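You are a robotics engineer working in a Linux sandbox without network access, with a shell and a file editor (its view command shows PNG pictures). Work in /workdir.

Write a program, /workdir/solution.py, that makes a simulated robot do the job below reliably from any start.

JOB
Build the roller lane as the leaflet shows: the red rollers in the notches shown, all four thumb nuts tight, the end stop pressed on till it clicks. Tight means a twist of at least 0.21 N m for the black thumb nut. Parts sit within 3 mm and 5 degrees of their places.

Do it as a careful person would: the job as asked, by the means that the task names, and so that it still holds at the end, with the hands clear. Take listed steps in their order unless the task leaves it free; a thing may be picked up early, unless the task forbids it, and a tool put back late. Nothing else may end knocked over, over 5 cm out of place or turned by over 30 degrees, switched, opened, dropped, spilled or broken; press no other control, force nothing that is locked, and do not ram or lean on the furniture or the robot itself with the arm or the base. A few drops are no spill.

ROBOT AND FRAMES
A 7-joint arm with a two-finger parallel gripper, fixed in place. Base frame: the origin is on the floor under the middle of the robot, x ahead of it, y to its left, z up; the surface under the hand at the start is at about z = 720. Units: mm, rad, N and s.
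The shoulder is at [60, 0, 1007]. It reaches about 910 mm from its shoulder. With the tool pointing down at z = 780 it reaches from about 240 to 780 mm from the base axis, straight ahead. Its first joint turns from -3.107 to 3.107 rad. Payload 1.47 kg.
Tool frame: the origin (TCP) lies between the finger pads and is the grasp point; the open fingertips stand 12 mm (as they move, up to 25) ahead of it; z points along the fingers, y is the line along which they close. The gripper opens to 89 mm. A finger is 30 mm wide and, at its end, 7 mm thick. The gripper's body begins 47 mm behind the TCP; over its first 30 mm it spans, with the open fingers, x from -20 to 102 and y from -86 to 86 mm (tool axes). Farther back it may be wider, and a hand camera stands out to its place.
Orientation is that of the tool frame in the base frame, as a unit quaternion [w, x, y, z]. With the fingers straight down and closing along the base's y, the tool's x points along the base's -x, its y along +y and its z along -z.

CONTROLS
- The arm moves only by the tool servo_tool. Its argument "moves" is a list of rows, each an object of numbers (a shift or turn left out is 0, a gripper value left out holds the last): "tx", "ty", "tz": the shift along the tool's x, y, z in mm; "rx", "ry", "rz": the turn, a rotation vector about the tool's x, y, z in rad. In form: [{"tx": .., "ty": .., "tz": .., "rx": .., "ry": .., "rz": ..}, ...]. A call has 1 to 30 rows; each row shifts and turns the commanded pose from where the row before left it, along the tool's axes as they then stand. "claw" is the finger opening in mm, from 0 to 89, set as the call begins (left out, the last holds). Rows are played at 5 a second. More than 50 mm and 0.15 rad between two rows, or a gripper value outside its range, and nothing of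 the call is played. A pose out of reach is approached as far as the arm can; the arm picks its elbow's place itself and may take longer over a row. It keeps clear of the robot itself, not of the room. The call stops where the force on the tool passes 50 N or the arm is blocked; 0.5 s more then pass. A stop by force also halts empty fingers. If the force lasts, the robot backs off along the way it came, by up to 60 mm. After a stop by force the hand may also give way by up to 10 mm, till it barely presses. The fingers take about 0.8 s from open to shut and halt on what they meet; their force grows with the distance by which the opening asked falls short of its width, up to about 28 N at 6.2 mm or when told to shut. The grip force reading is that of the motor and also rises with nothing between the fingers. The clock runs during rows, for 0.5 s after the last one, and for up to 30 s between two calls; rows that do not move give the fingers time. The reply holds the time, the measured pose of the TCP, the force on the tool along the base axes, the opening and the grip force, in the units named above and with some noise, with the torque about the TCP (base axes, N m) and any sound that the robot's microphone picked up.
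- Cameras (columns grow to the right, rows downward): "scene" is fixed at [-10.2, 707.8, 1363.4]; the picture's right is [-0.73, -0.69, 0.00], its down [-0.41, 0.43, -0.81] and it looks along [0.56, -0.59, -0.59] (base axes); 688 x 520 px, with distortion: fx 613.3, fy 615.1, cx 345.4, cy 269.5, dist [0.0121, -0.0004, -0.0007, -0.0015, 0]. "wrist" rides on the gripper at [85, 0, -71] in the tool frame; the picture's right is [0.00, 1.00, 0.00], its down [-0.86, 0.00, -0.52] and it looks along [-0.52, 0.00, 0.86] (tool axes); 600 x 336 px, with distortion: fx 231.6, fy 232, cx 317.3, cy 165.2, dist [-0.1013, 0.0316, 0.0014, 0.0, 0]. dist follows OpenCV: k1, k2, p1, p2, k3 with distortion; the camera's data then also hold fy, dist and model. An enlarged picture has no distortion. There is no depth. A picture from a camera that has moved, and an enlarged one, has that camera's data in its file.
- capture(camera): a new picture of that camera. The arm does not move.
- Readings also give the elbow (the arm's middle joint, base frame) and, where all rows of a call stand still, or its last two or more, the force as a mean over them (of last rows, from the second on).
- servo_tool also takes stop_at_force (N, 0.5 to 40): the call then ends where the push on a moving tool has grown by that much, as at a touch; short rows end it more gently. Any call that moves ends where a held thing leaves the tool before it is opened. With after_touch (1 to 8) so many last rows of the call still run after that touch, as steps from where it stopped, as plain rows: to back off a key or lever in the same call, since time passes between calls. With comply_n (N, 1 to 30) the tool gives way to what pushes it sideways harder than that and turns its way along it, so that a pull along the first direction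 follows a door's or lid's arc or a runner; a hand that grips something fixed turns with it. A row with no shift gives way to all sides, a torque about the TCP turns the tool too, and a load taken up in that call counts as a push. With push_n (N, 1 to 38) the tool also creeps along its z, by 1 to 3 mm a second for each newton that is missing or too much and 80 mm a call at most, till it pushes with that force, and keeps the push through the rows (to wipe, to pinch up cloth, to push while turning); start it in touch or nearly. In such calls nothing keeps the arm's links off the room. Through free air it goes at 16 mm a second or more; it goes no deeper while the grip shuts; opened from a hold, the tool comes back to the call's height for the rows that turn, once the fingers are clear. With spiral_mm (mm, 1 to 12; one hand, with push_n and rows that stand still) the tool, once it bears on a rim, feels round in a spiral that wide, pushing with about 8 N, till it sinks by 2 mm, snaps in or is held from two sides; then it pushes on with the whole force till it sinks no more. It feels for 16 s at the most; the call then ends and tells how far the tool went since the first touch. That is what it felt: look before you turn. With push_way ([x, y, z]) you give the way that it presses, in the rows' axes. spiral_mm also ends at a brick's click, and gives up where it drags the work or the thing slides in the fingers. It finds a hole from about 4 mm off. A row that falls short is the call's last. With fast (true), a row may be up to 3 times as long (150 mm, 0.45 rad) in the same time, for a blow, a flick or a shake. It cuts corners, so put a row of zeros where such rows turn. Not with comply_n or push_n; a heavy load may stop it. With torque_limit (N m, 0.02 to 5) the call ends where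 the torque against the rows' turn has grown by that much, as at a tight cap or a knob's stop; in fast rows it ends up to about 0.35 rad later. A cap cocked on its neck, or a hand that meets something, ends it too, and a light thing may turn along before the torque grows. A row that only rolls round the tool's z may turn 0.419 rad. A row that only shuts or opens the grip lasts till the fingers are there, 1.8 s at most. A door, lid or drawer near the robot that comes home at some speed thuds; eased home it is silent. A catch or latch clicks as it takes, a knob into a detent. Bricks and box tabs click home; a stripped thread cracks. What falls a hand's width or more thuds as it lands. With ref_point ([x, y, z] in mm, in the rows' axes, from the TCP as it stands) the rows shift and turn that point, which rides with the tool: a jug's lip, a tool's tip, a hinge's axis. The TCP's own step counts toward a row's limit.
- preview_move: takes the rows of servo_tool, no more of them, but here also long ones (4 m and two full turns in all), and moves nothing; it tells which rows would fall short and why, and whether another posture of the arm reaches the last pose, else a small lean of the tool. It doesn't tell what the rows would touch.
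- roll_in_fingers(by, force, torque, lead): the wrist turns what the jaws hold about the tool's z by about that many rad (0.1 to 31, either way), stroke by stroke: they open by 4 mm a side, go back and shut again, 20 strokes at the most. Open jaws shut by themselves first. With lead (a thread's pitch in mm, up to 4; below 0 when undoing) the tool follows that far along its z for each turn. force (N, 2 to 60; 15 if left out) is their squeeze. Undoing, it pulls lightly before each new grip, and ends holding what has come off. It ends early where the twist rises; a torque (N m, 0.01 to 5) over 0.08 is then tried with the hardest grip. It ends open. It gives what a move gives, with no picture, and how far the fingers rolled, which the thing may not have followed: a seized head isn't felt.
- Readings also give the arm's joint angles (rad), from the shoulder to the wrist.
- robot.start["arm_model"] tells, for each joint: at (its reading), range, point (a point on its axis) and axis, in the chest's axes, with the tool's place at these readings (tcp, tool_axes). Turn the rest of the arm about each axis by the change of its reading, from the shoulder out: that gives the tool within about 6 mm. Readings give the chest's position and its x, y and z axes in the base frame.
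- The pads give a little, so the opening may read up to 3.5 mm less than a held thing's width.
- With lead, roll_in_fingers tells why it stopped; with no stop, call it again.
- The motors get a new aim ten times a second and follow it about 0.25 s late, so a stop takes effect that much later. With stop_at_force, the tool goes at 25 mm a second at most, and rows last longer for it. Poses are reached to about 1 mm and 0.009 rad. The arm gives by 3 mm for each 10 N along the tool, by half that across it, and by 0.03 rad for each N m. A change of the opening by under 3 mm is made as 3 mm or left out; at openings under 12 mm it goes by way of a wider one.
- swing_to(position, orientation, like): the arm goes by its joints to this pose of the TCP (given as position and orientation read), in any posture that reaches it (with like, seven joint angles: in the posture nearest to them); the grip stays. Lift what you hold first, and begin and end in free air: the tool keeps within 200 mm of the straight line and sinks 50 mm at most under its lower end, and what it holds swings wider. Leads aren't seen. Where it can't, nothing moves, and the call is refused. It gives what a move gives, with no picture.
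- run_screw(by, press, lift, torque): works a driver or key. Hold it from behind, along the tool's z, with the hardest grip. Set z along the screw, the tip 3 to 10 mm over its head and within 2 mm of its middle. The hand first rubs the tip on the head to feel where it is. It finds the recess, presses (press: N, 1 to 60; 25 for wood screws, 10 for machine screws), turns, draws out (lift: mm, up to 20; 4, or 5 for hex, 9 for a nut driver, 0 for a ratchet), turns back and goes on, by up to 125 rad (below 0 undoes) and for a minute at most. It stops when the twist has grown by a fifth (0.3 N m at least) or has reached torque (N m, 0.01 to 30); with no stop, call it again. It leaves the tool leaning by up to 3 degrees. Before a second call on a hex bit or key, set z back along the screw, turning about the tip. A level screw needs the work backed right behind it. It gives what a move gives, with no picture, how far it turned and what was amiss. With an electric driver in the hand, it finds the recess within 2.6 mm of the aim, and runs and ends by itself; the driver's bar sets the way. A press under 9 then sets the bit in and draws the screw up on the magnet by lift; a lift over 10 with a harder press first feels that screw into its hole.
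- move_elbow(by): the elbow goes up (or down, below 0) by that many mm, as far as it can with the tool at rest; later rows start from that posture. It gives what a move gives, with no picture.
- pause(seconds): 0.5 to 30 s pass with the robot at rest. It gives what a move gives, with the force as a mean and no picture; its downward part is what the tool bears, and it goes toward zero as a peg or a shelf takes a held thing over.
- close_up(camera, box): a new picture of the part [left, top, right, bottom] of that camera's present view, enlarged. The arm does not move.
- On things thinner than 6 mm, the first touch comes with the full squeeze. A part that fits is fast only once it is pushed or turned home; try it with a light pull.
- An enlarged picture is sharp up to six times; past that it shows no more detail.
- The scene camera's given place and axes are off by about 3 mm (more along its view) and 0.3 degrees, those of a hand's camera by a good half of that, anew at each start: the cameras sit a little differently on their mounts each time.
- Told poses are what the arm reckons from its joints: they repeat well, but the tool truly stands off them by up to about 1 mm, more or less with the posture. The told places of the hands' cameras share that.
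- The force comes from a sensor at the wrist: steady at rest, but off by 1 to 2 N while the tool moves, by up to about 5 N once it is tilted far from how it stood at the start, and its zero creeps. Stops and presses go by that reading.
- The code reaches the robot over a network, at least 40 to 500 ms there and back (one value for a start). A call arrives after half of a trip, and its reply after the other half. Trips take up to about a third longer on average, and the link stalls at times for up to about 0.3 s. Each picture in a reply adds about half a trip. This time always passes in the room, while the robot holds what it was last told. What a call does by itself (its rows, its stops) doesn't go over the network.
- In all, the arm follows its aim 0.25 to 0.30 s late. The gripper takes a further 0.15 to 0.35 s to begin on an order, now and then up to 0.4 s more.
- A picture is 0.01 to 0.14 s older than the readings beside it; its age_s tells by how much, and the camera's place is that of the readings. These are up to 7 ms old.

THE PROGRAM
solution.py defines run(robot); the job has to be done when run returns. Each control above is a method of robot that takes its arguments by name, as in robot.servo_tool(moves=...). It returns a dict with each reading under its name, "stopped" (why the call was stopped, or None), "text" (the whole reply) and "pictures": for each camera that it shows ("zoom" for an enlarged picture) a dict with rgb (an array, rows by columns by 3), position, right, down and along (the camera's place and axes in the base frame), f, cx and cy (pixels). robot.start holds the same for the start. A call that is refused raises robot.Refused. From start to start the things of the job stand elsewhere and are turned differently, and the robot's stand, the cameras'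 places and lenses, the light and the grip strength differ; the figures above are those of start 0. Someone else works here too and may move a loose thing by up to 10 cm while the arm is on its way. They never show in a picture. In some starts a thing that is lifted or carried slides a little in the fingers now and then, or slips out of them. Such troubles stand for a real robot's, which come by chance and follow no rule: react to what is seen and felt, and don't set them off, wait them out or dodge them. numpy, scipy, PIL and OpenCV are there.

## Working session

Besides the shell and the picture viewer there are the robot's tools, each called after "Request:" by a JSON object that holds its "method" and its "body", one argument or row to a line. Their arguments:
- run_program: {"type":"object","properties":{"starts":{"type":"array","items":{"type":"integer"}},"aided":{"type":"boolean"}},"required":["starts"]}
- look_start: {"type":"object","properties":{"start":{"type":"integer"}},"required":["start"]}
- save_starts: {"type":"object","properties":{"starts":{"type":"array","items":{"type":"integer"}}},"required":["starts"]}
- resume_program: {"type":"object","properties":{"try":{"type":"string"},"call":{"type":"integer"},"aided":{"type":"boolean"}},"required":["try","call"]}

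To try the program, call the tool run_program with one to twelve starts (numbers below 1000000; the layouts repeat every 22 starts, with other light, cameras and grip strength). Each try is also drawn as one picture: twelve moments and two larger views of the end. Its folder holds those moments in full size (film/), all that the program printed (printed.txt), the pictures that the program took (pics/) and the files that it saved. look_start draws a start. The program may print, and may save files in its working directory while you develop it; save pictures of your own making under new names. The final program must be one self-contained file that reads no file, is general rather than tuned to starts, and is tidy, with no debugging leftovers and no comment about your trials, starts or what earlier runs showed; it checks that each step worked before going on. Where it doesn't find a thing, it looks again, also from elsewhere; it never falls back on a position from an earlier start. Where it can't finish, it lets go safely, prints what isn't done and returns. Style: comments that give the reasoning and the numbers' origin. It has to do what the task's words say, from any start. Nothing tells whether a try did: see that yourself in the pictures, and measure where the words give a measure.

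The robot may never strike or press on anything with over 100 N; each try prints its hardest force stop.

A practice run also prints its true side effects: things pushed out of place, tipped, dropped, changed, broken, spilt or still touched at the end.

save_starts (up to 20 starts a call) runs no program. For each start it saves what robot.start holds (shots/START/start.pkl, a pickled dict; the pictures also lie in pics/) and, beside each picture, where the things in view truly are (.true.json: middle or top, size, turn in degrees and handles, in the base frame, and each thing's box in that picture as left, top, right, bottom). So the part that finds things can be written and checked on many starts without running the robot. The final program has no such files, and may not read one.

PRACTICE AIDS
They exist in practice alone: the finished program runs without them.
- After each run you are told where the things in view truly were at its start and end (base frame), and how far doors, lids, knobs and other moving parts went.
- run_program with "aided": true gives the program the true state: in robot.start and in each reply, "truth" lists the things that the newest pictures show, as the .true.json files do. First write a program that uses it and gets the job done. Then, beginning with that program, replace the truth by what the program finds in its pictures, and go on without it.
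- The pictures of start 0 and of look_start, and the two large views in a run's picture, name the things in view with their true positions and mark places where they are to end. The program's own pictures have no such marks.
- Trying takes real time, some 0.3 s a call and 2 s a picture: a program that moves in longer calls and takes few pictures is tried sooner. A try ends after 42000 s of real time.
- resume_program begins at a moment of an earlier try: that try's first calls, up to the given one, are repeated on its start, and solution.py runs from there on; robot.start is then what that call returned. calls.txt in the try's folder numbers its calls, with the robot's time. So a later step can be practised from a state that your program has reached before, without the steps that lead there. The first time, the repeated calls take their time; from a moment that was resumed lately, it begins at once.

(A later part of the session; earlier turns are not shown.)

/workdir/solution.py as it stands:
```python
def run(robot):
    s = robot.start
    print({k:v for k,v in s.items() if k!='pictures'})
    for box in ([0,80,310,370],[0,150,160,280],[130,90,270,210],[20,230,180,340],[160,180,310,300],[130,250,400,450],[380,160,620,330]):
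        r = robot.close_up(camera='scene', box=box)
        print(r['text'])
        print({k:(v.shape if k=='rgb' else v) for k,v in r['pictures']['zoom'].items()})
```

View /workdir/v/a.png

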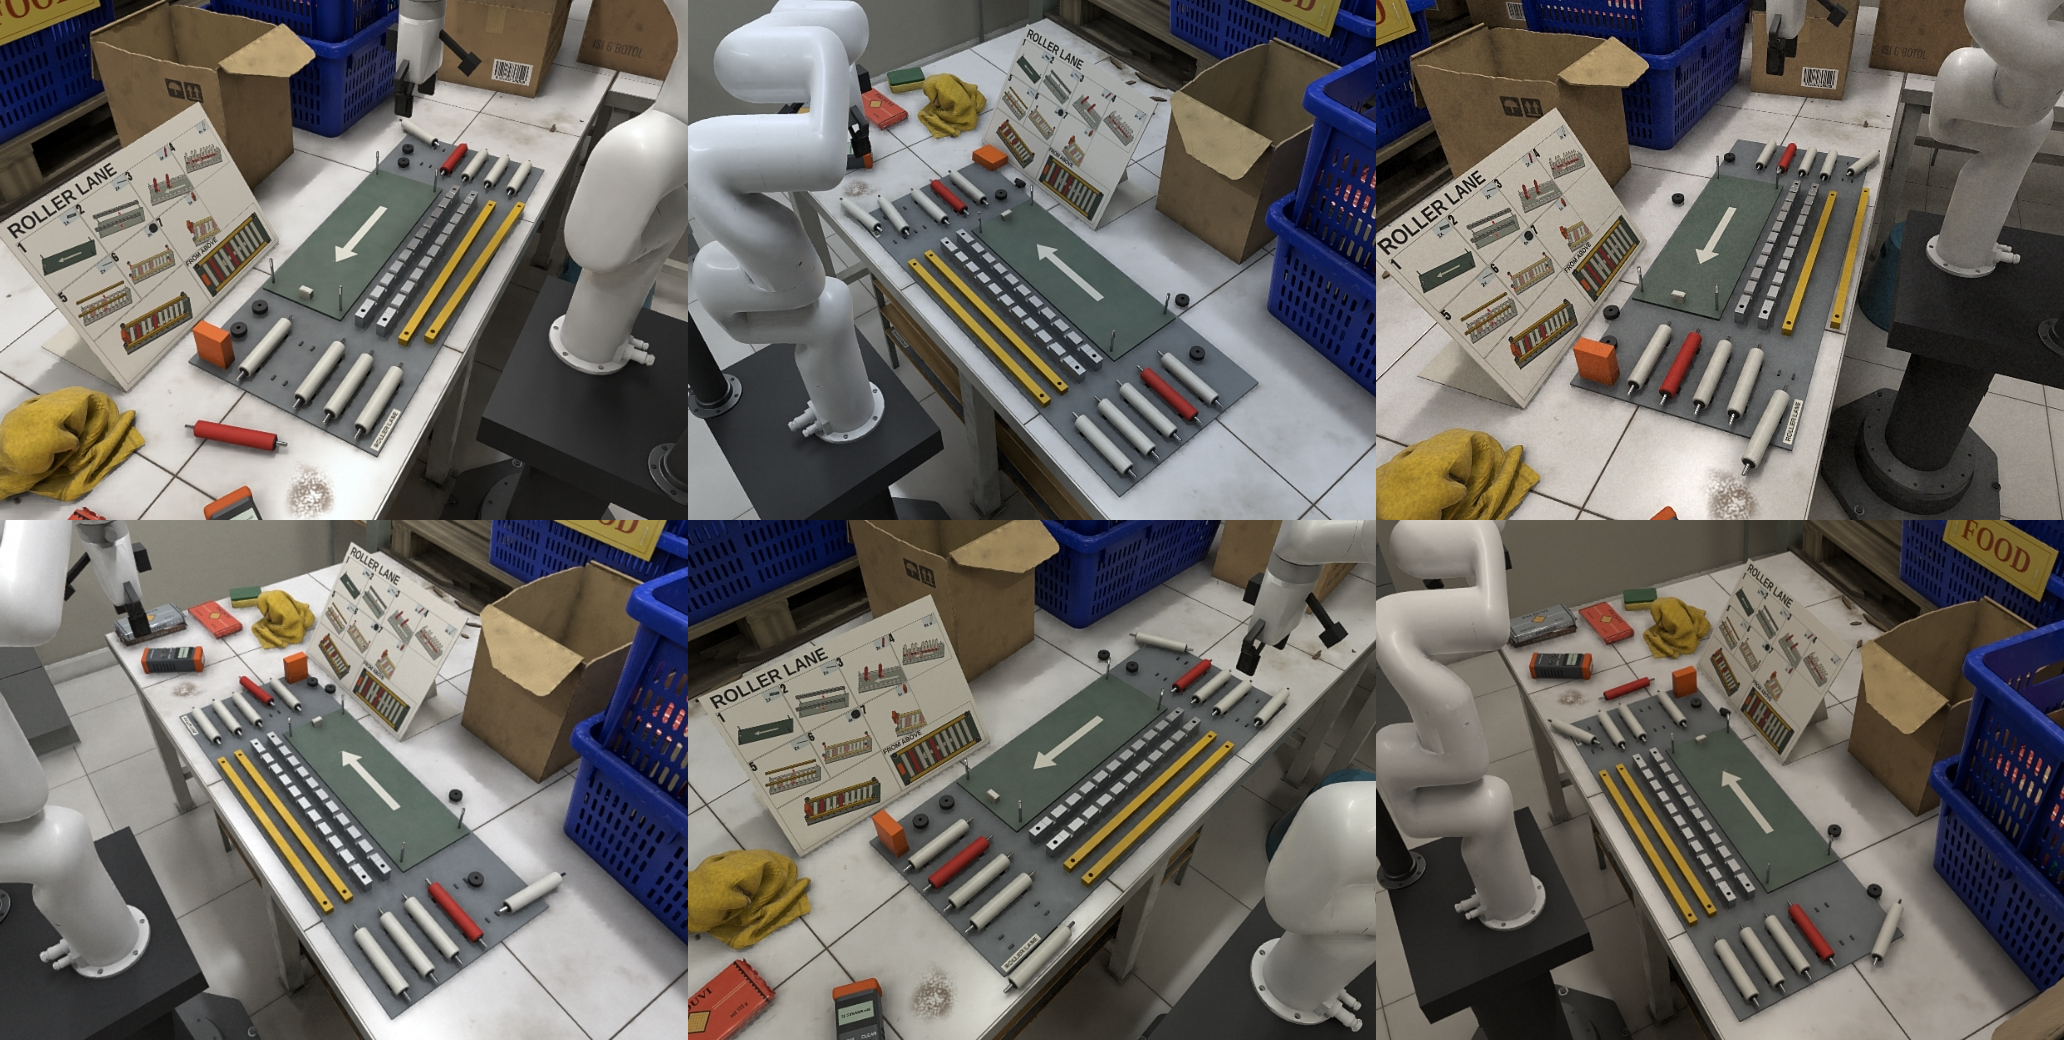

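View /workdir/v/b.png

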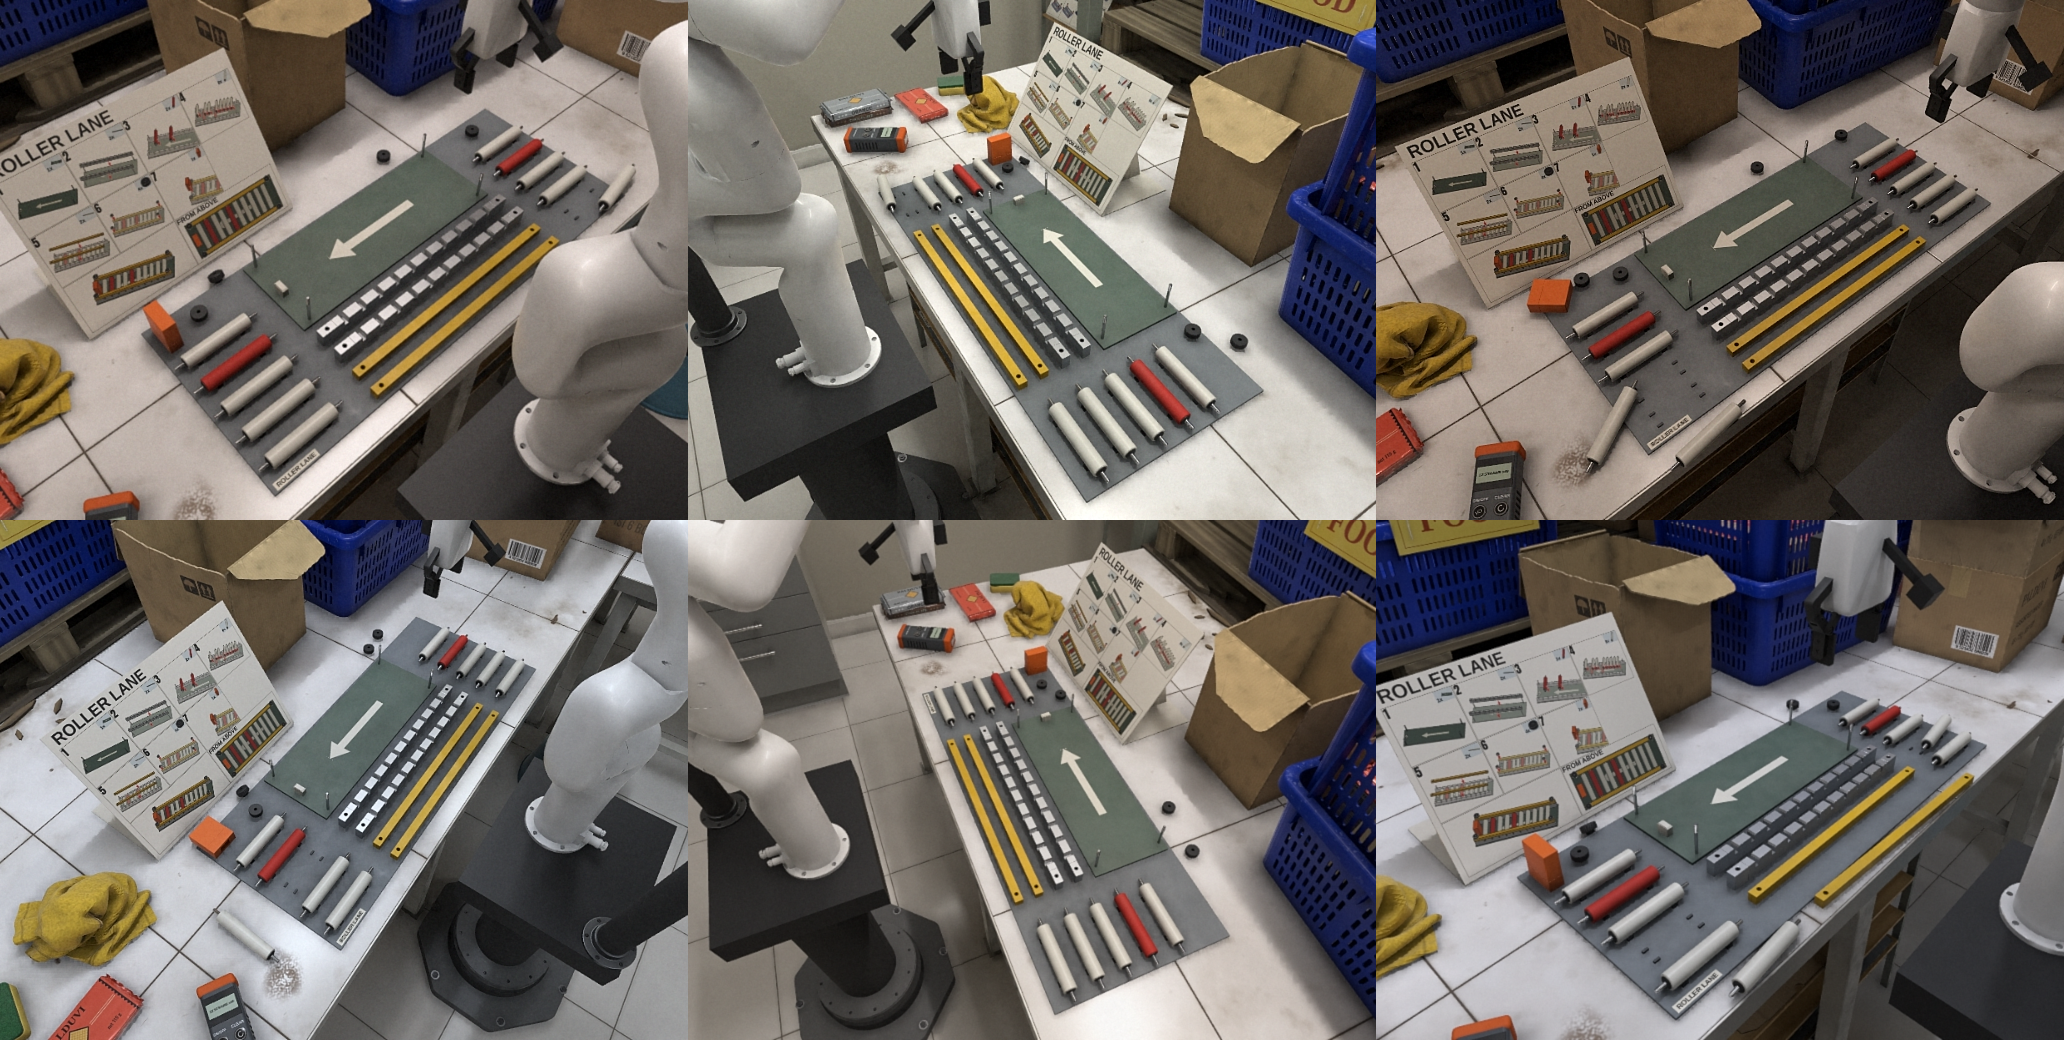

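View /workdir/v/c.png

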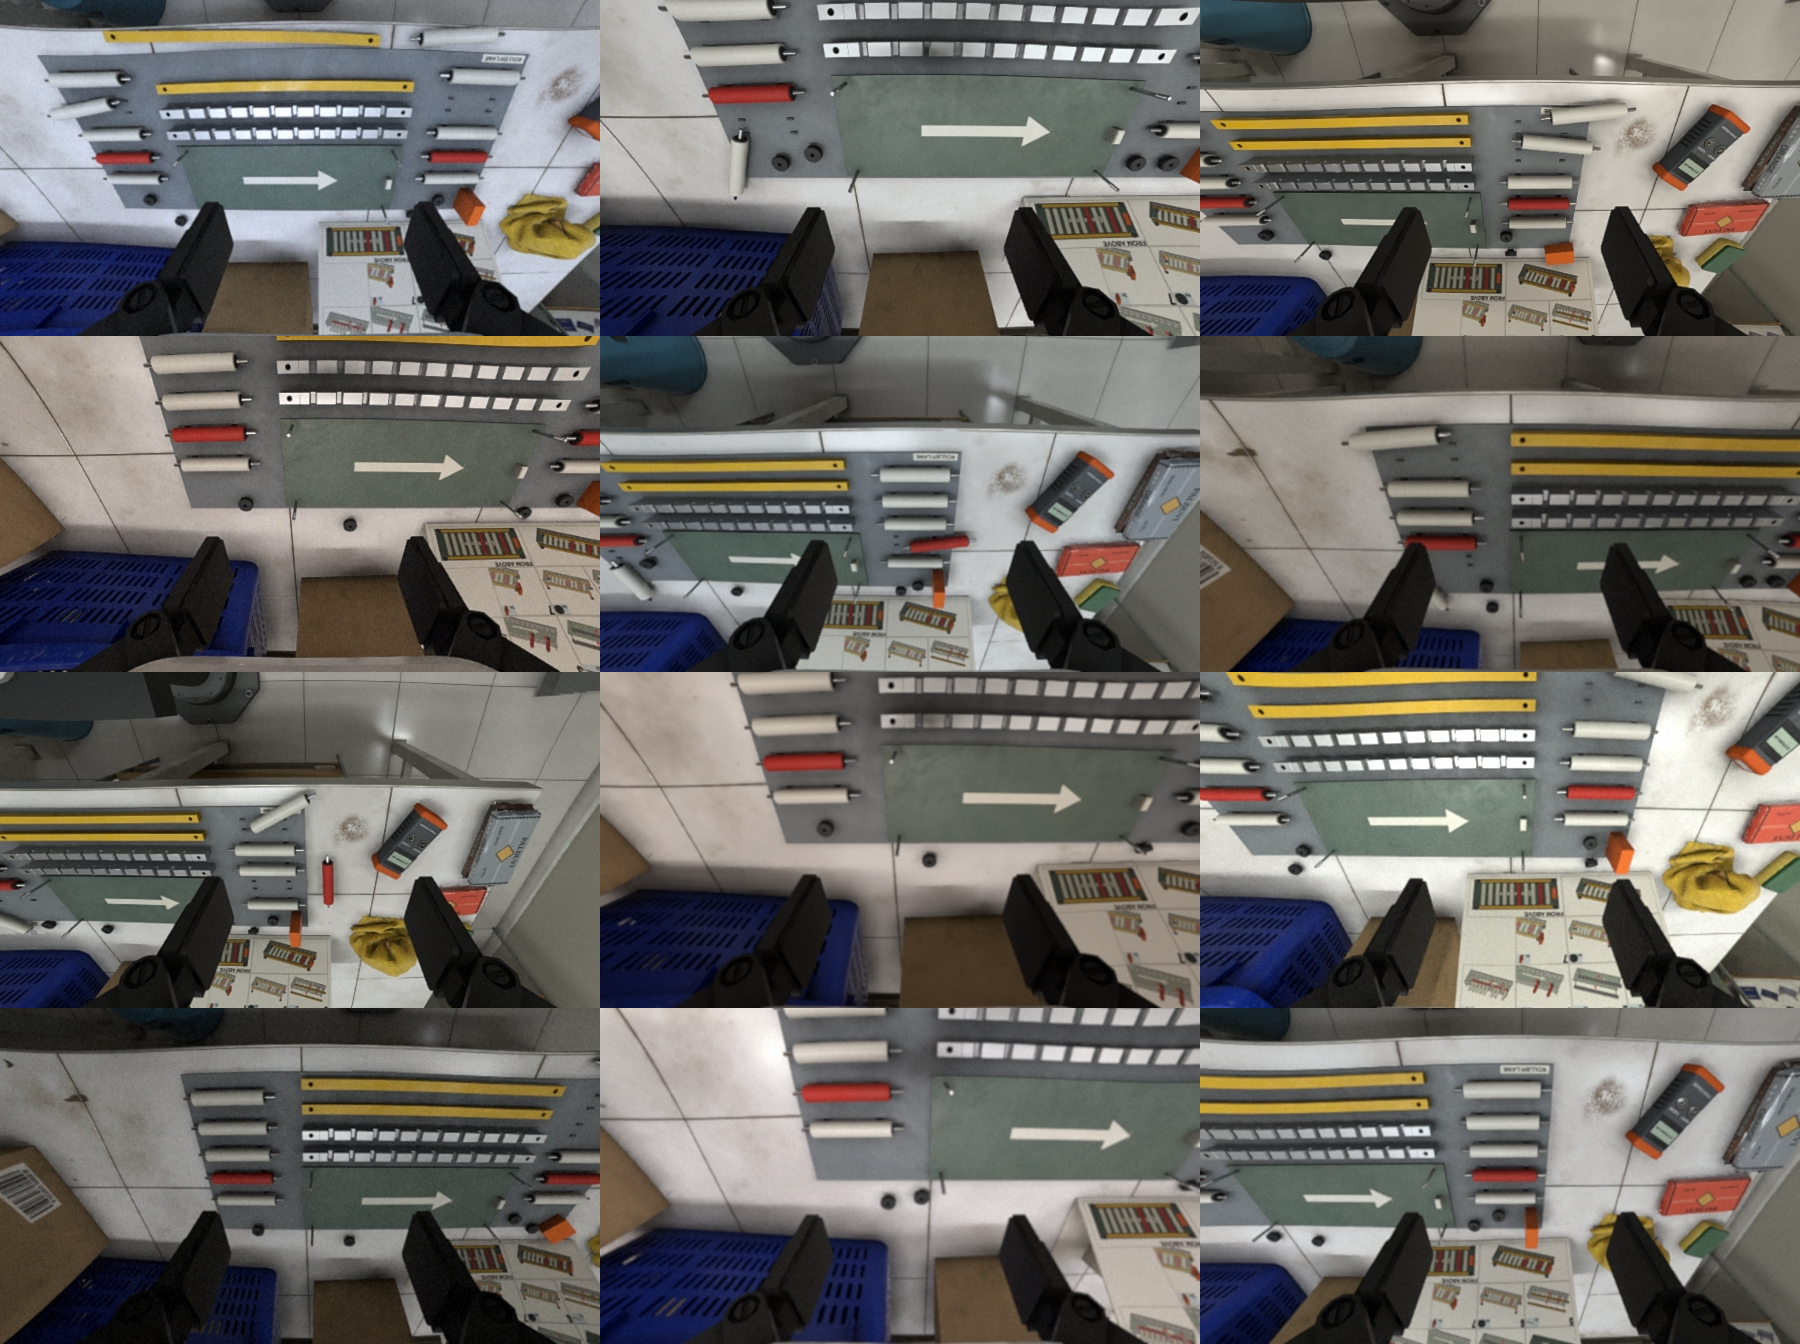

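```bash
cd /workdir; cat > truth.py <<'EOF'
import json,sys,pickle
for s in sys.argv[1:]:
    seen={}
    for c in ('scene','wrist'):
        for t in json.load(open(f'shots/{s}/pics/000_{c}.true.json'))['things']:
            seen[(t['name'],tuple(t['centre']))]=t
    st=pickle.load(open(f'shots/{s}/start.pkl','rb'))
    print('start',s,st['position'],st['orientation'],st['chest position'],st['joint angles'])
    w=st['pictures']['wrist']; sc=st['pictures']['scene']
    print('  wrist',w['f'],w['cx'],w['cy'],w['dist'],w['rgb'].shape,' scene',sc['position'],sc['f'])
    for k in sorted(seen):
        t=seen[k]
        if 'roller' in t['name'] and t['tilt']==2: continue
        print('   ',t['name'][:12],[int(v) for v in t['centre']],t['size'] if 'stop' in t['name'] or 'base' in t['name'] else '',t['yaw'],t['tilt'],t['foot_top_z'])
EOF
python3 truth.py 0 1 2 3 4 5 6 7 8 9 10 11
```

```text
start 0 [376.7, 78.4, 1064.3] [0.001, 0.0, 1.0, 0.001] [-0.2, -0.0, 1007.0] [1.216, -0.735, -0.674, 2.224, -0.433, 1.536, -2.443]
  wrist 231.6 317.3 165.2 [-0.1013  0.0316  0.0014  0.      0.    ] (336, 600, 3)  scene [ -10.2  707.8 1363.4] 613.3
    black thumb  [627, 352, 734]  -90.0 0 [726.0, 742.0]
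    black thumb  [672, 302, 731]  -114.0 36 [713.0, 748.0]
    notched rail [418, 20, 740]  -90.0 0 [726.0, 754.0]
    notched rail [459, 20, 740]  -90.0 0 [726.0, 754.0]
    white roller [298, 301, 732]  95.0 0 [720.0, 744.0]
    white roller [408, -357, 738]  99.0 7 [724.0, 753.0]
    yellow guide [300, -44, 728]  -92.0 0 [720.0, 736.0]
    yellow guide [377, 20, 734]  -90.0 0 [726.0, 742.0]
start 1 [474.4, -185.6, 987.9] [0.0, 0.0, 1.0, 0.0] [-0.1, 0.1, 1007.2] [-0.45, -0.063, 0.028, 2.053, 0.002, 1.154, 2.719]
  wrist 231.6 317.3 165.2 [-0.1013  0.0316  0.0014  0.      0.    ] (336, 600, 3)  scene [  88.   741.7 1479.2] 595.7
    black thumb  [577, 192, 734]  -90.0 0 [726.0, 742.0]
    black thumb  [577, 252, 734]  -90.0 0 [726.0, 742.0]
    notched rail [368, -80, 740]  -90.0 0 [726.0, 754.0]
    notched rail [409, -80, 740]  -90.0 0 [726.0, 754.0]
    red brake ro [461, 414, 732]  18.0 0 [720.0, 744.0]
    white roller [585, -493, 738]  -26.0 8 [724.0, 751.0]
    yellow guide [282, -105, 734]  -93.0 0 [726.0, 742.0]
    yellow guide [327, -80, 734]  -90.0 0 [726.0, 742.0]
start 2 [295.8, 318.2, 1023.3] [0.001, 0.0, 1.0, 0.001] [-0.1, 0.0, 1007.1] [0.93, -0.278, 0.003, 2.166, 0.0, 1.253, -2.21]
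  wrist 231.6 317.3 165.2 [-0.1013  0.0316  0.0014  0.      0.    ] (336, 600, 3)  scene [-112.9 -718.1 1780.7] 710.3
    black thumb  [610, 293, 734]  -155.0 0 [726.0, 742.0]
    black thumb  [671, 302, 731]  -107.0 41 [713.0, 749.0]
    notched rail [418, 20, 740]  -90.0 0 [726.0, 754.0]
    notched rail [459, 20, 740]  -90.0 0 [726.0, 754.0]
    white roller [329, 432, 738]  -83.0 8 [724.0, 751.0]
    white roller [384, 386, 738]  84.0 8 [724.0, 751.0]
    yellow guide [337, 20, 734]  -90.0 0 [726.0, 742.0]
    yellow guide [377, 20, 734]  -90.0 0 [726.0, 742.0]
start 3 [452.5, -97.3, 1034.3] [-0.001, 0.001, 1.0, -0.001] [-0.1, 0.2, 1006.9] [-1.709, -0.775, 1.072, 2.061, 0.661, 1.531, 2.321]
  wrist 231.6 317.3 165.2 [-0.1013  0.0316  0.0014  0.      0.    ] (336, 600, 3)  scene [ 232.   894.2 1383.8] 532.3
    black thumb  [590, 408, 734]  119.0 0 [726.0, 742.0]
    black thumb  [623, 339, 728]  -74.0 4 [719.0, 738.0]
    notched rail [368, 70, 740]  -90.0 0 [726.0, 754.0]
    notched rail [409, 70, 740]  -90.0 0 [726.0, 754.0]
    white roller [282, -306, 738]  -112.0 8 [724.0, 751.0]
    white roller [310, 475, 738]  83.0 5 [724.0, 752.0]
    yellow guide [257, 23, 728]  -89.0 0 [720.0, 736.0]
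    yellow guide [327, 70, 734]  -90.0 0 [726.0, 742.0]
start 4 [324.9, 416.7, 1032.0] [0.0, 0.0, 1.0, 0.0] [-0.1, 0.1, 1007.0] [0.993, 0.051, 0.01, 1.794, 0.0, 1.297, -2.138]
  wrist 231.6 317.3 165.2 [-0.1013  0.0316  0.0014  0.      0.    ] (336, 600, 3)  scene [ 156.3 -540.8 1550.1] 532.6
    black thumb  [697, 416, 734]  6.0 0 [726.0, 742.0]
    black thumb  [723, 374, 728]  -179.0 4 [720.0, 737.0]
    notched rail [468, 70, 740]  -90.0 0 [726.0, 754.0]
    notched rail [509, 70, 740]  -90.0 0 [726.0, 754.0]
    red brake ro [562, 460, 738]  -83.0 17 [722.0, 754.0]
    white roller [703, -318, 738]  -4.0 8 [724.0, 751.0]
    yellow guide [387, 70, 734]  -90.0 0 [726.0, 742.0]
    yellow guide [427, 70, 734]  -90.0 0 [726.0, 742.0]
start 5 [389.2, -341.4, 961.6] [0.0, 0.001, 1.0, 0.0] [0.0, -0.0, 1007.1] [-0.77, 0.023, -0.035, 2.032, 0.002, 1.089, 2.339]
  wrist 231.6 317.3 165.2 [-0.1013  0.0316  0.0014  0.      0.    ] (336, 600, 3)  scene [ 110.5  488.3 1561.1] 575.4
    black thumb  [677, 142, 734]  -90.0 0 [726.0, 742.0]
    black thumb  [677, 202, 734]  -90.0 0 [726.0, 742.0]
    notched rail [468, -130, 740]  -90.0 0 [726.0, 754.0]
    notched rail [509, -130, 740]  -90.0 0 [726.0, 754.0]
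    white roller [352, 230, 732]  91.0 0 [720.0, 744.0]
    white roller [384, -504, 738]  93.0 1 [726.0, 750.0]
    white roller [684, -520, 738]  -158.0 8 [724.0, 751.0]
    yellow guide [387, -130, 734]  -90.0 0 [726.0, 742.0]
    yellow guide [427, -130, 734]  -90.0 0 [726.0, 742.0]
start 6 [232.6, 465.8, 1052.2] [0.0, 0.0, 1.0, 0.0] [0.0, 0.0, 1006.9] [1.155, 0.058, 0.063, 1.728, -0.003, 1.354, -1.922]
  wrist 231.6 317.3 165.2 [-0.1013  0.0316  0.0014  0.      0.    ] (336, 600, 3)  scene [  38.2 -850.1 1841.6] 709.7
    black thumb  [627, 352, 734]  -90.0 0 [726.0, 742.0]
    black thumb  [673, 293, 731]  -134.0 37 [713.0, 748.0]
    notched rail [418, 20, 740]  -90.0 0 [726.0, 754.0]
    notched rail [459, 20, 740]  -90.0 0 [726.0, 754.0]
    red brake ro [504, 488, 732]  -178.0 0 [720.0, 744.0]
    white roller [329, 395, 738]  -61.0 8 [724.0, 751.0]
    white roller [635, -385, 738]  34.0 8 [724.0, 751.0]
    yellow guide [337, 20, 734]  -90.0 0 [726.0, 742.0]
    yellow guide [377, 20, 734]  -90.0 0 [726.0, 742.0]
start 7 [470.0, -253.5, 1010.5] [0.0, 0.0, 1.0, 0.0] [0.0, 0.1, 1006.9] [-0.536, 0.017, -0.017, 1.895, 0.0, 1.229, 2.588]
  wrist 231.6 317.3 165.2 [-0.1013  0.0316  0.0014  0.      0.    ] (336, 600, 3)  scene [  -2.7  460.2 1591.4] 634.9
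    black thumb  [577, 252, 734]  -90.0 0 [726.0, 742.0]
    black thumb  [622, 187, 731]  -26.0 35 [714.0, 748.0]
    notched rail [368, -80, 740]  -90.0 0 [726.0, 754.0]
    notched rail [409, -80, 740]  -90.0 0 [726.0, 754.0]
    white roller [287, -492, 738]  -80.0 8 [724.0, 751.0]
    yellow guide [287, -80, 734]  -90.0 0 [726.0, 742.0]
    yellow guide [327, -80, 734]  -90.0 0 [726.0, 742.0]
start 8 [410.2, 215.1, 1053.5] [0.001, 0.0, 1.0, 0.0] [-0.0, 0.0, 1007.0] [1.051, -0.26, -0.438, 2.035, -0.113, 1.344, -2.491]
  wrist 231.6 317.3 165.2 [-0.1013  0.0316  0.0014  0.      0.    ] (336, 600, 3)  scene [  47.4 -634.  1451.6] 539.0
    black thumb  [570, 360, 734]  63.0 0 [726.0, 742.0]
    black thumb  [623, 372, 731]  -14.0 37 [713.0, 748.0]
    notched rail [368, 20, 740]  -90.0 0 [726.0, 754.0]
    notched rail [409, 20, 740]  -90.0 0 [726.0, 754.0]
    white roller [282, 411, 738]  81.0 8 [724.0, 751.0]
    yellow guide [287, 20, 734]  -90.0 0 [726.0, 742.0]
    yellow guide [327, 20, 734]  -90.0 0 [726.0, 742.0]
start 9 [404.3, -225.2, 1049.5] [0.0, 0.0, 1.0, 0.0] [-0.1, -0.0, 1006.8] [-0.73, -0.232, 0.134, 2.046, 0.031, 1.325, 2.534]
  wrist 231.6 317.3 165.2 [-0.1013  0.0316  0.0014  0.      0.    ] (336, 600, 3)  scene [  35.7  510.3 1565. ] 584.3
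    black thumb  [677, 242, 734]  -90.0 0 [726.0, 742.0]
    black thumb  [709, 304, 734]  -32.0 0 [726.0, 742.0]
    notched rail [468, -30, 740]  -90.0 0 [726.0, 754.0]
    notched rail [509, -30, 740]  -90.0 0 [726.0, 754.0]
    white roller [336, 302, 732]  96.0 97 [718.0, 745.0]
    white roller [438, 407, 736]  119.0 7 [718.0, 755.0]
    yellow guide [387, -30, 734]  -90.0 0 [726.0, 742.0]
    yellow guide [427, -30, 734]  -90.0 0 [726.0, 742.0]
start 10 [484.2, -225.9, 990.1] [0.0, 0.001, 1.0, -0.001] [-0.0, -0.0, 1007.1] [-0.466, 0.021, -0.023, 1.95, 0.0, 1.171, 2.655]
  wrist 231.6 317.3 165.2 [-0.1013  0.0316  0.0014  0.      0.    ] (336, 600, 3)  scene [ 122.4  641.  1622. ] 509.9
    black thumb  [568, 313, 734]  -24.0 0 [726.0, 742.0]
    black thumb  [621, 291, 731]  76.0 38 [714.0, 748.0]
    notched rail [368, 20, 740]  -90.0 0 [726.0, 754.0]
    notched rail [409, 20, 740]  -90.0 0 [726.0, 754.0]
    white roller [421, 515, 732]  178.0 0 [720.0, 744.0]
    yellow guide [287, 20, 734]  -90.0 0 [726.0, 742.0]
    yellow guide [327, 20, 734]  -90.0 0 [726.0, 742.0]
start 11 [417.0, 333.7, 1041.1] [0.0, 0.0, 1.0, 0.0] [0.1, 0.1, 1006.9] [0.721, 0.031, 0.031, 1.792, -0.002, 1.318, -2.389]
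  wrist 231.6 317.3 165.2 [-0.1013  0.0316  0.0014  0.      0.    ] (336, 600, 3)  scene [ 255.1 -628.9 1585.3] 496.4
    black thumb  [665, 294, 734]  -126.0 0 [726.0, 742.0]
    black thumb  [694, 239, 734]  -138.0 0 [726.0, 742.0]
    notched rail [468, -30, 740]  -90.0 0 [726.0, 754.0]
    notched rail [509, -30, 740]  -90.0 0 [726.0, 754.0]
    yellow guide [387, -30, 734]  -90.0 0 [726.0, 742.0]
    yellow guide [427, -30, 734]  -90.0 0 [726.0, 742.0]
```

```bash
cd /workdir; cat > lib0.py <<'EOF'
import numpy as np, time, pickle
from scipy.spatial.transform import Rotation as Rot
np.set_printoptions(precision=2, suppress=True, linewidth=200)
def quatR(q): return Rot.from_quat([q[1],q[2],q[3],q[0]]).as_matrix()
DOWN=np.diag([-1.,1,-1])
def Rz(a): return Rot.from_rotvec([0,0,a]).as_matrix()
def Ry(a): return Rot.from_rotvec([0,a,0]).as_matrix()
def Rx(a): return Rot.from_rotvec([a,0,0]).as_matrix()
class Arm:
    def __init__(s,robot):
        s.robot=robot; s.take(robot.start)
    def take(s,r):
        s.r=r; s.p=np.array(r['position'],float); s.R=quatR(r['orientation']); return r
    def rows(s,p,R,step=45,astep=0.14,p0=None,R0=None):
        p0=s.p if p0 is None else p0; R0=s.R if R0 is None else R0
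        rv=Rot.from_matrix(R0.T@R).as_rotvec(); d=np.array(p,float)-p0
        n=int(max(1,np.ceil(np.linalg.norm(d)/step),np.ceil(np.linalg.norm(rv)/astep)))
        out=[];Rc=R0
        for i in range(n):
            t=Rc.T@d/n
            out.append(dict(zip(('tx','ty','tz','rx','ry','rz'),map(float,[*t,*(rv/n)]))))
            Rc=Rc@Rot.from_rotvec(rv/n).as_matrix()
        return out
    def go(s,p,R=None,step=45,astep=0.14,**kw):
        R=s.R if R is None else R
        rows=s.rows(p,R,step,astep)
        while rows:
            r=s.take(s.robot.servo_tool(moves=rows[:30],**kw)); rows=rows[30:]
            if r['stopped']: break
        s.show('go',p,R); return r
    def show(s,tag,p=None,R=None):
        r=s.r
        print(tag,r['clock'],s.p,'err' ,None if p is None else s.p-p, None if R is None else 1000*Rot.from_matrix(s.R@R.T).as_rotvec(),'F',r['ft_force'],'M',r['moment'],'op',r['opening'],r['grasp_force'],r['stopped'],r.get('sound',''))
    def claw(s,w):
        r=s.take(s.robot.servo_tool(moves=[{}],claw=w)); s.show('claw'); return r
EOF
cat lib0.py > solution.py; cat >> solution.py <<'EOF'
def run(robot):
    a=Arm(robot)
    t=time.time()
    r=a.go([450,20,900],DOWN); print(time.time()-t, r['text'], list(r.keys()), list(r['pictures'].keys()))
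    for i in range(3):
        r=a.go([450,20,900],DOWN)
    r=a.take(robot.servo_tool(moves=[{}])); a.show('zero')
    r=a.take(robot.pause(seconds=1)); a.show('pause'); print(r['text'])
    t=time.time()
    r=robot.capture(camera='wrist'); print(time.time()-t, r['text'], list(r.keys()))
    print([ (t['name'],t['centre'],t['size'],t['yaw']) for t in r['truth']])
    for p in ([560,230,850],[560,-190,850]):
        a.go(p,DOWN)
        r=robot.capture(camera='wrist')
        print([ (t['name'],t['centre'],t['size'],t['yaw'],t['tilt']) for t in r['truth']])
        for box in ([200,60,400,210],[217,0,417,150]):
            r=robot.close_up(camera='wrist',box=box); print(r['text'],r['pictures']['zoom']['rgb'].shape)
    a.go([560,0,850],DOWN)
    for w in (89,70,50,35,28,24,16,8,0):
        a.claw(w)
        a.go([560,0,765],DOWN)
        a.go([560,0,735],DOWN,step=2,stop_at_force=3)
        r=a.take(robot.pause(seconds=0.5)); a.show('touch')
        a.go([560,0,770],DOWN)
EOF
```

```text
(no output)
```

Request:
{"method": "run_program", "body": {
  "starts": [0],
  "aided": true
}}

```text
start 0: the program ran to its end; ended at 73 s after 61 calls; force stops 0; side effects: none; picture: runs/003_start0/film.png
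truly, at the start (base frame, mm): notched rail middle [459.0, 20.0, 740.0], turned -90.0 degrees; yellow guide middle [377.0, 20.0, 734.0], turned -90.0 degrees; notched rail middle [418.0, 20.0, 740.0], turned -90.0 degrees; yellow guide middle [300.0, -44.0, 728.0], turned -92.0 degrees; white roller middle [461.0, 360.0, 738.0], turned -90.0 degrees; red brake roller middle [513.0, -320.0, 738.0], turned -90.0 degrees; white roller middle [357.0, 360.0, 738.0], turned -90.0 degrees; white roller middle [408.0, -357.0, 738.0], turned 99.0 degrees; red brake roller middle [513.0, 360.0, 738.0], turned -90.0 degrees; white roller middle [565.0, -320.0, 738.0], turned -90.0 degrees; white roller middle [298.0, 301.0, 732.0], turned 95.0 degrees; white roller middle [461.0, -320.0, 738.0], turned -90.0 degrees; white roller middle [565.0, 360.0, 738.0], turned -90.0 degrees; white roller middle [357.0, -320.0, 738.0], turned -90.0 degrees; black thumb nut middle [672.0, 302.0, 731.0], turned -114.0 degrees; black thumb nut middle [627.0, 352.0, 734.0], turned -90.0 degrees
truly, at the end (base frame, mm): notched rail middle [459.0, 20.0, 740.0], turned -90.0 degrees; yellow guide middle [377.0, 20.0, 734.0], turned -90.0 degrees; notched rail middle [418.0, 20.0, 740.0], turned -90.0 degrees; yellow guide middle [300.0, -44.0, 728.0], turned -92.0 degrees; white roller middle [461.0, 360.0, 738.0], turned -90.0 degrees; red brake roller middle [513.0, -320.0, 738.0], turned -90.0 degrees; white roller middle [357.0, 360.0, 738.0], turned -90.0 degrees; white roller middle [408.0, -357.0, 738.0], turned 98.0 degrees; red brake roller middle [513.0, 360.0, 738.0], turned -90.0 degrees; white roller middle [565.0, -320.0, 738.0], turned -90.0 degrees; white roller middle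 [298.0, 301.0, 732.0], turned 95.0 degrees; white roller middle [461.0, -320.0, 738.0], turned -90.0 degrees; white roller middle [565.0, 360.0, 738.0], turned -90.0 degrees; white roller middle [357.0, -320.0, 738.0], turned -90.0 degrees; black thumb nut middle [672.0, 302.0, 731.0], turned -114.0 degrees; black thumb nut middle [627.0, 352.0, 734.0], turned -90.0 degrees
in row 6: the force on the tool changed by as much as was asked; the commanded pose now lies on the row's line, as far along as the tool got 
touch 53.1 [559.9  -0.1 757.4] err None None F [0.2, -0.3, 0.2] M [0.04, 0.03, 0.0] op 24.0 0.1 None 
go 53.9 [559.6   0.5 769.9] err [-0.4  0.5 -0.1] [ 2. -4.  4.] F [-0.1, -0.1, -0.3] M [0.01, -0.01, -0.01] op 24.0 0.1 None 
claw 55.2 [559.8   0.3 769.9] err None None F [0.1, 0.0, -0.4] M [0.01, 0.02, -0.01] op 16.0 0.0 None 
go 56.1 [559.6   0.1 764.9] err [-0.4  0.1 -0.1] [ 2. -4.  2.] F [0.0, -0.2, 0.4] M [0.03, -0.01, 0.0] op 16.0 0.1 None 
go 58.0 [559.9   0.4 757.1] err [-0.1  0.4 22.1] [ 2. -2.  2.] F [-0.3, -0.1, 0.5] M [0.01, -0.07, 0.0] op 16.0 0.1 stopped in row 6: the force on the tool changed by as much as was asked; the commanded pose now lies on the row's line, as far along as the tool got 
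touch 59.1 [559.8   0.4 757.2] err None None F [-0.5, -0.3, 0.4] M [0.04, -0.06, 0.0] op 16.0 0.1 None 
go 60.0 [560.   -0.6 769.8] err [ 0.  -0.6 -0.2] [ 2.  6. -8.] F [0.2, 0.0, -0.2] M [0.0, 0.02, -0.01] op 16.0 0.0 None 
claw 61.3 [560.   -0.6 769.7] err None None F [0.0, -0.2, 0.0] M [0.03, 0.0, 0.0] op 8.0 0.0 None 
go 62.1 [560.8  -0.1 765.4] err [ 0.8 -0.1  0.4] [-6.  0.  8.] F [-0.2, 0.0, 0.1] M [0.0, -0.04, 0.01] op 8.0 0.0 None 
go 64.1 [560.2  -0.1 757. ] err [ 0.2 -0.1 22. ] [-6.  0.  8.] F [-0.1, -0.4, 0.6] M [0.04, 0.01, 0.0] op 8.0 0.1 stopped in row 6: the force on the tool changed by as much as was asked; the commanded pose now lies on the row's line, as far along as the tool got 
touch 65.2 [560.3  -0.1 757. ] err None None F [0.0, -0.1, 0.1] M [0.02, 0.0, 0.01] op 8.0 0.0 None 
go 66.1 [559.3  -0.1 769.7] err [-0.7 -0.1 -0.3] [ 6. -2. -6.] F [0.3, -0.2, 0.1] M [0.01, 0.04, 0.0] op 8.0 0.1 None 
claw 67.4 [559.5  -0.  769.8] err None None F [0.2, -0.2, -0.1] M [0.03, 0.03, 0.0] op 0.0 22.9 None 
go 68.4 [560.6   0.  765.4] err [0.6 0.  0.4] [-2.  6.  4.] F [0.0, -0.2, -0.1] M [0.02, 0.0, 0.0] op 0.0 22.6 None 
go 70.5 [560.2   0.  756.3] err [ 0.2  0.  21.3] [-2.  6.  4.] F [-0.2, -0.3, 0.7] M [0.03, 0.01, 0.0] op 0.0 22.3 stopped in row 7: the force on the tool changed by as much as was asked; the commanded pose now lies on the row's line, as far along as the tool got 
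touch 71.8 [560.3   0.  756.3] err None None F [-0.1, -0.1, 0.3] M [0.01, -0.02, 0.01] op 0.0 22.7 None 
go 72.7 [559.8   0.1 769.8] err [-0.2  0.1 -0.2] [ 4. -2. -6.] F [-0.4, -0.2, -0.2] M [0.02, -0.05, 0.01] op 0.0 23.2 None
```

```bash
cd /workdir; head -c 7500 runs/003_start0/printed.txt | cut -c1-900; grep touch runs/003_start0/printed.txt | cut -c1-120; ls runs/003_start0/pics | wc -l;  ls runs/003_start0/pics | head -40 | tr '\n' ' '; head -5 runs/003_start0/calls.txt | cut -c1-300
```

```text
go 1.6 [449.5  20.  899.4] err [-0.5  0.  -0.6] [0. 4. 0.] F [-0.3, -0.1, -0.2] M [0.01, -0.03, 0.01] op 88.8 0.1 None 
1.0329360961914062 clock: 1.6
position: [449.5, 20.0, 899.4]
orientation: [-0.002, 0.0, 1.0, 0.0]
ft_force: [-0.3, -0.1, -0.2]
moment: [0.01, -0.03, 0.01]
opening: 88.8
grasp_force: 0.1
joint angles: [1.344, -0.525, -1.215, 2.402, -0.581, 1.026, -2.634]
elbow: [78.0, -139.0, 1269.7]
joints allow a turn about the tool's z of: [6.109, -0.698]
chest position: [-0.2, -0.0, 1007.0]
chest axes: [[1.0, 0.0, 0.0], [0.0, 1.0, -0.0001], [0.0, 0.0001, 1.0]] ['stopped', 'text', 'clock', 'position', 'orientation', 'ft_force', 'moment', 'opening', 'grasp_force', 'joint angles', 'elbow', "joints allow a turn about the tool's z of", 'chest position', 'chest axes', 'truth', 'pictures'] []
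go 2.5 [449.8  19.9 899.9] err [-0.2 -0.1 -0.1] [ 2. -2.  0.] F [-0.2, 0.1, 0.0] M [-0.02, -0.03, 0.0] op 88.8 0.0 None 
go 3.4 [450.5  20.5 900. ] err [0.5 0.5 0. ] [ 2. -2.  0.] F [0.0, -0.2, 0.4] M [0.02, 0.01, 0.01] op 88.8 0.1 None 
go 4.3 [449.6  19.9 900.1] err [-0.4 -0.1  0.1] [ 2. -2.  0.] F [0.2, -0.3, 0.2] M [0.04, 0.03, 0.0] op 88.8 0.1 None 
zero 5.2 [449.7  19.9 900.1] err None None F [0.0, 0.0, 0.0] M [0.01, 0.0, 0.0] op 88.8 0.1 None 
pause 6.8 [449.6  19.9 900.1] err None None F [0.1, -0.1, 0.0] M [0.02, 0.02, 0.0] op 88.8 0.1 None 
clock: 6.8
position: [449.6, 19.9, 900.1]
orientation: [0.001, 0.0, 1.0, 0.001]
ft_force: [0.1, -0.1, 0.0]
mean force: [0.09, -0.16, 0.12]
moment: [0.02, 0.02, 0.0]
opening: 88.8
grasp_force: 0.1
joint angles: [1.339, -0.529, -1.211, 2.403, -0.585, 1.023, -2.632]
elbow: [77.1, -140.0, 1269.0]
chest position: [-0.2, -0.0, 1007.0]
chest axes: [[1.0, 0.0, 0.0], [0.0, 1.0, 0.0], [0.0, 0.0, 1.0]]
0.563145637512207 taken ['stopped', 'text', 'taken', 'truth', 'pictures']
[('notched rail', [459.0, 20.0, 740.0], [440.0, 16.0, 28.0], -90.0), ('yellow guide', [377.0, 20.0, 734.0], [440.0, 16.0, 16.0], -90.0), ('notched rail', [418.0, 20.0, 740.0], [440.0, 16.0, 28.0], -90.0), ('yellow guide', [300.0, -44.0, 728.0], [440.0, 16.0, 16.0], -92.0), ('white roller', [461.0, 360.0, 738.0], [154.0, 24.0, 24.0], -90.0), ('red brake roller', [513.0, -320.0, 738.0], [154.0, 24.0, 24.0], -90.0), ('white roller', [357.0, 360.0, 738.0], [154.0, 24.0, 24.0], -90.0), ('white roller', [408.0, -357.0, 738.0], [154.0, 24.0, 24.0], 99.0), ('red brake roller', [513.0, 360.0, 738.0], [154.0, 24.0, 24.0], -90.0), ('white roller', [565.0, -320.0, 738.0], [154.0, 24.0, 24.0], -90.0), ('white roller', [298.0, 301.0, 732.0], [154.0, 24.0, 24.0], 95.0), ('white roller',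 [461.0, -320.0, 738.0], [154.0, 24.0, 24.0], -90.0), ('white roller', [565.0, 360.0, 738.0], [154.0, 24.0, 24.0], -90
go 8.9 [560.6 229.6 848.8] err [ 0.6 -0.4 -1.2] [-6.  4.  0.] F [-0.3, -0.3, 0.3] M [0.03, -0.04, -0.01] op 88.8 0.0 None 
[('notched rail', [459.0, 20.0, 740.0], [440.0, 16.0, 28.0], -90.0, 0), ('yellow guide', [377.0, 20.0, 734.0], [440.0, 16.0, 16.0], -90.0, 0), ('notched rail', [418.0, 20.0, 740.0], [440.0, 16.0, 28.0], -90.0, 0), ('yellow guide', [300.0, -44.0, 728.0], [440.0, 16.0, 16.0], -92.0, 0), ('white roller', [461.0, 360.0, 738.0], [154.0, 24.0, 24.0], -90.0, 2), ('red brake roller', [513.0, -320.0, 738.0], [154.0, 24.0, 24.0], -90.0, 2), ('white roller', [357.0, 360.0, 738.0], [154.0, 24.0, 24.0], -90.0, 2), ('white roller', [408.0, -357.0, 738.0], [154.0, 24.0, 24.0], 99.0, 7), ('red brake roller', [513.0, 360.0, 738.0], [154.0, 24.0, 24.0], -90.0, 2), ('white roller', [565.0, -320.0, 738.0], [154.0, 24.0, 24.0], -90.0, 2), ('white roller', [298.0, 301.0, 732.0], [154.0, 24.0, 24.0], 95.0, 0), ('white roller', [461.0, -320.0, 738.0], [154.0, 24.0, 24.0], -90.0, 2), ('white roller', [565.0, 360
2.13 times; it has an f, cx and cy of its own (332, 600, 3)
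2.06 times; it has an f, cx and cy of its own (332, 600, 3)
go 12.2 [ 559.7 -191.   851.1] err [-0.3 -1.   1.1] [-4. -2.  2.] F [0.1, 0.2, 0.3] M [-0.01, 0.0, 0.01] op 88.8 0.0 None 
[('notched rail', [459.0, 20.0, 740.0], [440.0, 16.0, 28.0], -90.0, 0), ('yellow guide', [377.0, 20.0, 734.0], [440.0, 16.0, 16.0], -90.0, 0), ('notched rail', [418.0, 20.0, 740.0], [440.0, 16.0, 28.0], -90.0, 0), ('yellow guide', [300.0, -44.0, 728.0], [440.0, 16.0, 16.0], -92.0, 0), ('white roller', [461.0, 360.0, 738.0], [154.0, 24.0, 24.0], -90.0, 2), ('red brake roller', [513.0, -320.0, 738.0], [154.0, 24.0, 24.0], -90.0, 2), ('white roller', [357.0, 360.0, 738.0], [154.0, 24.0, 24.0], -90.0, 2), ('white roller', [408.0, -357.0, 738.0], [154.0, 24.0, 24.0], 99.0, 7), ('red brake roller', [513.0, 360.0, 738.0], [154.0, 24.0, 24.0], -90.0, 2), ('white roller', [565.0, -320.0, 738.0], [154.0, 24.0, 24.0], -90.0, 2), ('white roller', [298.0, 301.0, 732.0], [154.0, 24.0, 24.0], 95.0, 0), ('white roller', [461.0, -320.0, 738.0], [154.0, 24.0, 24.0], -90.0, 2), ('white roller', [565.0, 360
2.13 times; it has an f, cx and cy of its own (332, 600, 3)
2.06 times; it has an f, cx and cy of its own (332, 600, 3)
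go 14.6 [559.7  -0.4 849.1] err [-0.3 -0.4 -0.9] [-6.  0. -4.] F [0.0, -0.4, 0.3] M [0.05, -0.01, 0.0] op 88.8 0.1 None 
claw 15.5 [559.8   0.1 849.4] err None None F [0.0, 0.0, 0.2] M [0.0, 0.0, 0.0] op 88.8 0.0 None 
go 16.7 [560.    0.9 765.5] err [0.  0.9 0.5] [4. 4. 0.] F [0.2, -0.1, 0.2] M [0.01, 0.02, 0.01] op 88.8 0.0 None 
go 20.0 [559.6  -0.5 744.3] err [-0.4 -0.5  9.3] [ 4.  4. -2.] F [-0.1, -0.1, 0.6] M [0.02, -0.02, 0.01] op 88.8 0.2 stopped in row 13: the force on the tool changed by as much as was asked; the commanded pose now lies on the row's line, as far along as the tool got 
touch 21.1 [559.7  -0.5 744.3] err None None F [-0.2, -0.1, 0.4] M [0.03, -0.01, 0.0] op 88.8 0.6 None 
go 22.0 [560.   -0.2 769.4] err [ 0.  -0.2 -0.6] [-4. -4. -2.] F [0.2, -0.1, 0.0] M [0.01, 0.03, 0.0] op 88.8 0.1 None 
claw 23.3 [560.1   0.1 769.5] err None None F [-0.1, 0.0, -0.2] M [-0.01, -0.01, 0.0] op 70.0 0.1 None 
go 24.3 [560.8  -0.3 765.3] err [ 0.8 -0.3  0.3] [2. 2. 6.] F [0.0, 0.2, 0.2] M [-0.01, -0.01, 0.0] op 70.0 0.1 None 
go 27.0 [560.6   0.  750.8] err [ 0.6  0.  15.8] [ 2.  2. -2.] F [-0.5, 0.0, 0.3] M [-0.02, -0.05, -0.02] op 70.0 0.5 stopped in row 10: the force on the tool changed by as much as was asked; the commanded pose now lies on the row's line, as far along as the tool got 
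touch 28.1 [560.7   0.  750.8] err None None F [-0.1, 0.1, 0.2] M [-0.04, -0.03, 0.0] op 70.0 0.1 None 
go 29.0 [559.6   0.1 768.8] err [-0.4  0.1 -1.2] [-4. -6.  0.] F [0.5, -0.2, -0.2] M [0.04, 0.08, 0.01] op 70.0 0.0 None 
claw 30.3 [559.6   0.3 769.8] err None None F [-0.2, 0.2, 0.3] M [-0.04, -0.02, 0.0] op 50.0 0.0 None 
go 31.2 [560.3  -0.3 765.1] err [ 0.3 -0.3  0.1] [2. 0. 0.] F [0.0, -0.4, 0.3] M [0.05, 0.
touch 21.1 [559.7  -0.5 744.3] err None None F [-0.2, -0.1, 0.4] M [0.03, -0.01, 0.0] op 88.8 0.6 None 
touch 28.1 [560.7   0.  750.8] err None None F [-0.1, 0.1, 0.2] M [-0.04, -0.03, 0.0] op 70.0 0.1 None 
touch 34.5 [560.3   0.1 754.8] err None None F [0.0, 0.0, 0.7] M [0.01, 0.0, 0.0] op 50.0 0.1 None 
touch 40.6 [560.7   0.3 756.6] err None None F [0.3, -0.2, 0.3] M [0.02, 0.04, 0.0] op 34.8 0.0 None 
touch 46.9 [560.1  -0.5 757. ] err None None F [-0.1, 0.1, 0.2] M [-0.02, -0.01, 0.01] op 28.0 0.0 None 
touch 53.1 [559.9  -0.1 757.4] err None None F [0.2, -0.3, 0.2] M [0.04, 0.03, 0.0] op 24.0 0.1 None 
touch 59.1 [559.8   0.4 757.2] err None None F [-0.5, -0.3, 0.4] M [0.04, -0.06, 0.0] op 16.0 0.1 None 
touch 65.2 [560.3  -0.1 757. ] err None None F [0.0, -0.1, 0.1] M [0.02, 0.0, 0.01] op 8.0 0.0 None 
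touch 71.8 [560.3   0.  756.3] err None None F [-0.1, -0.1, 0.3] M [0.01, -0.02, 0.01] op 0.0 22.7 None 
18
000_scene.json 000_scene.png 000_wrist.json 000_wrist.png 008_wrist.json 008_wrist.png 010_wrist.json 010_wrist.png 011_zoom.json 011_zoom.png 012_zoom.json 012_zoom.png 015_wrist.json 015_wrist.png 016_zoom.json 016_zoom.png 017_zoom.json 017_zoom.png 1 1.6 s servo_tool
2 2.5 s servo_tool
3 3.4 s servo_tool
4 4.3 s servo_tool
5 5.2 s servo_tool
```

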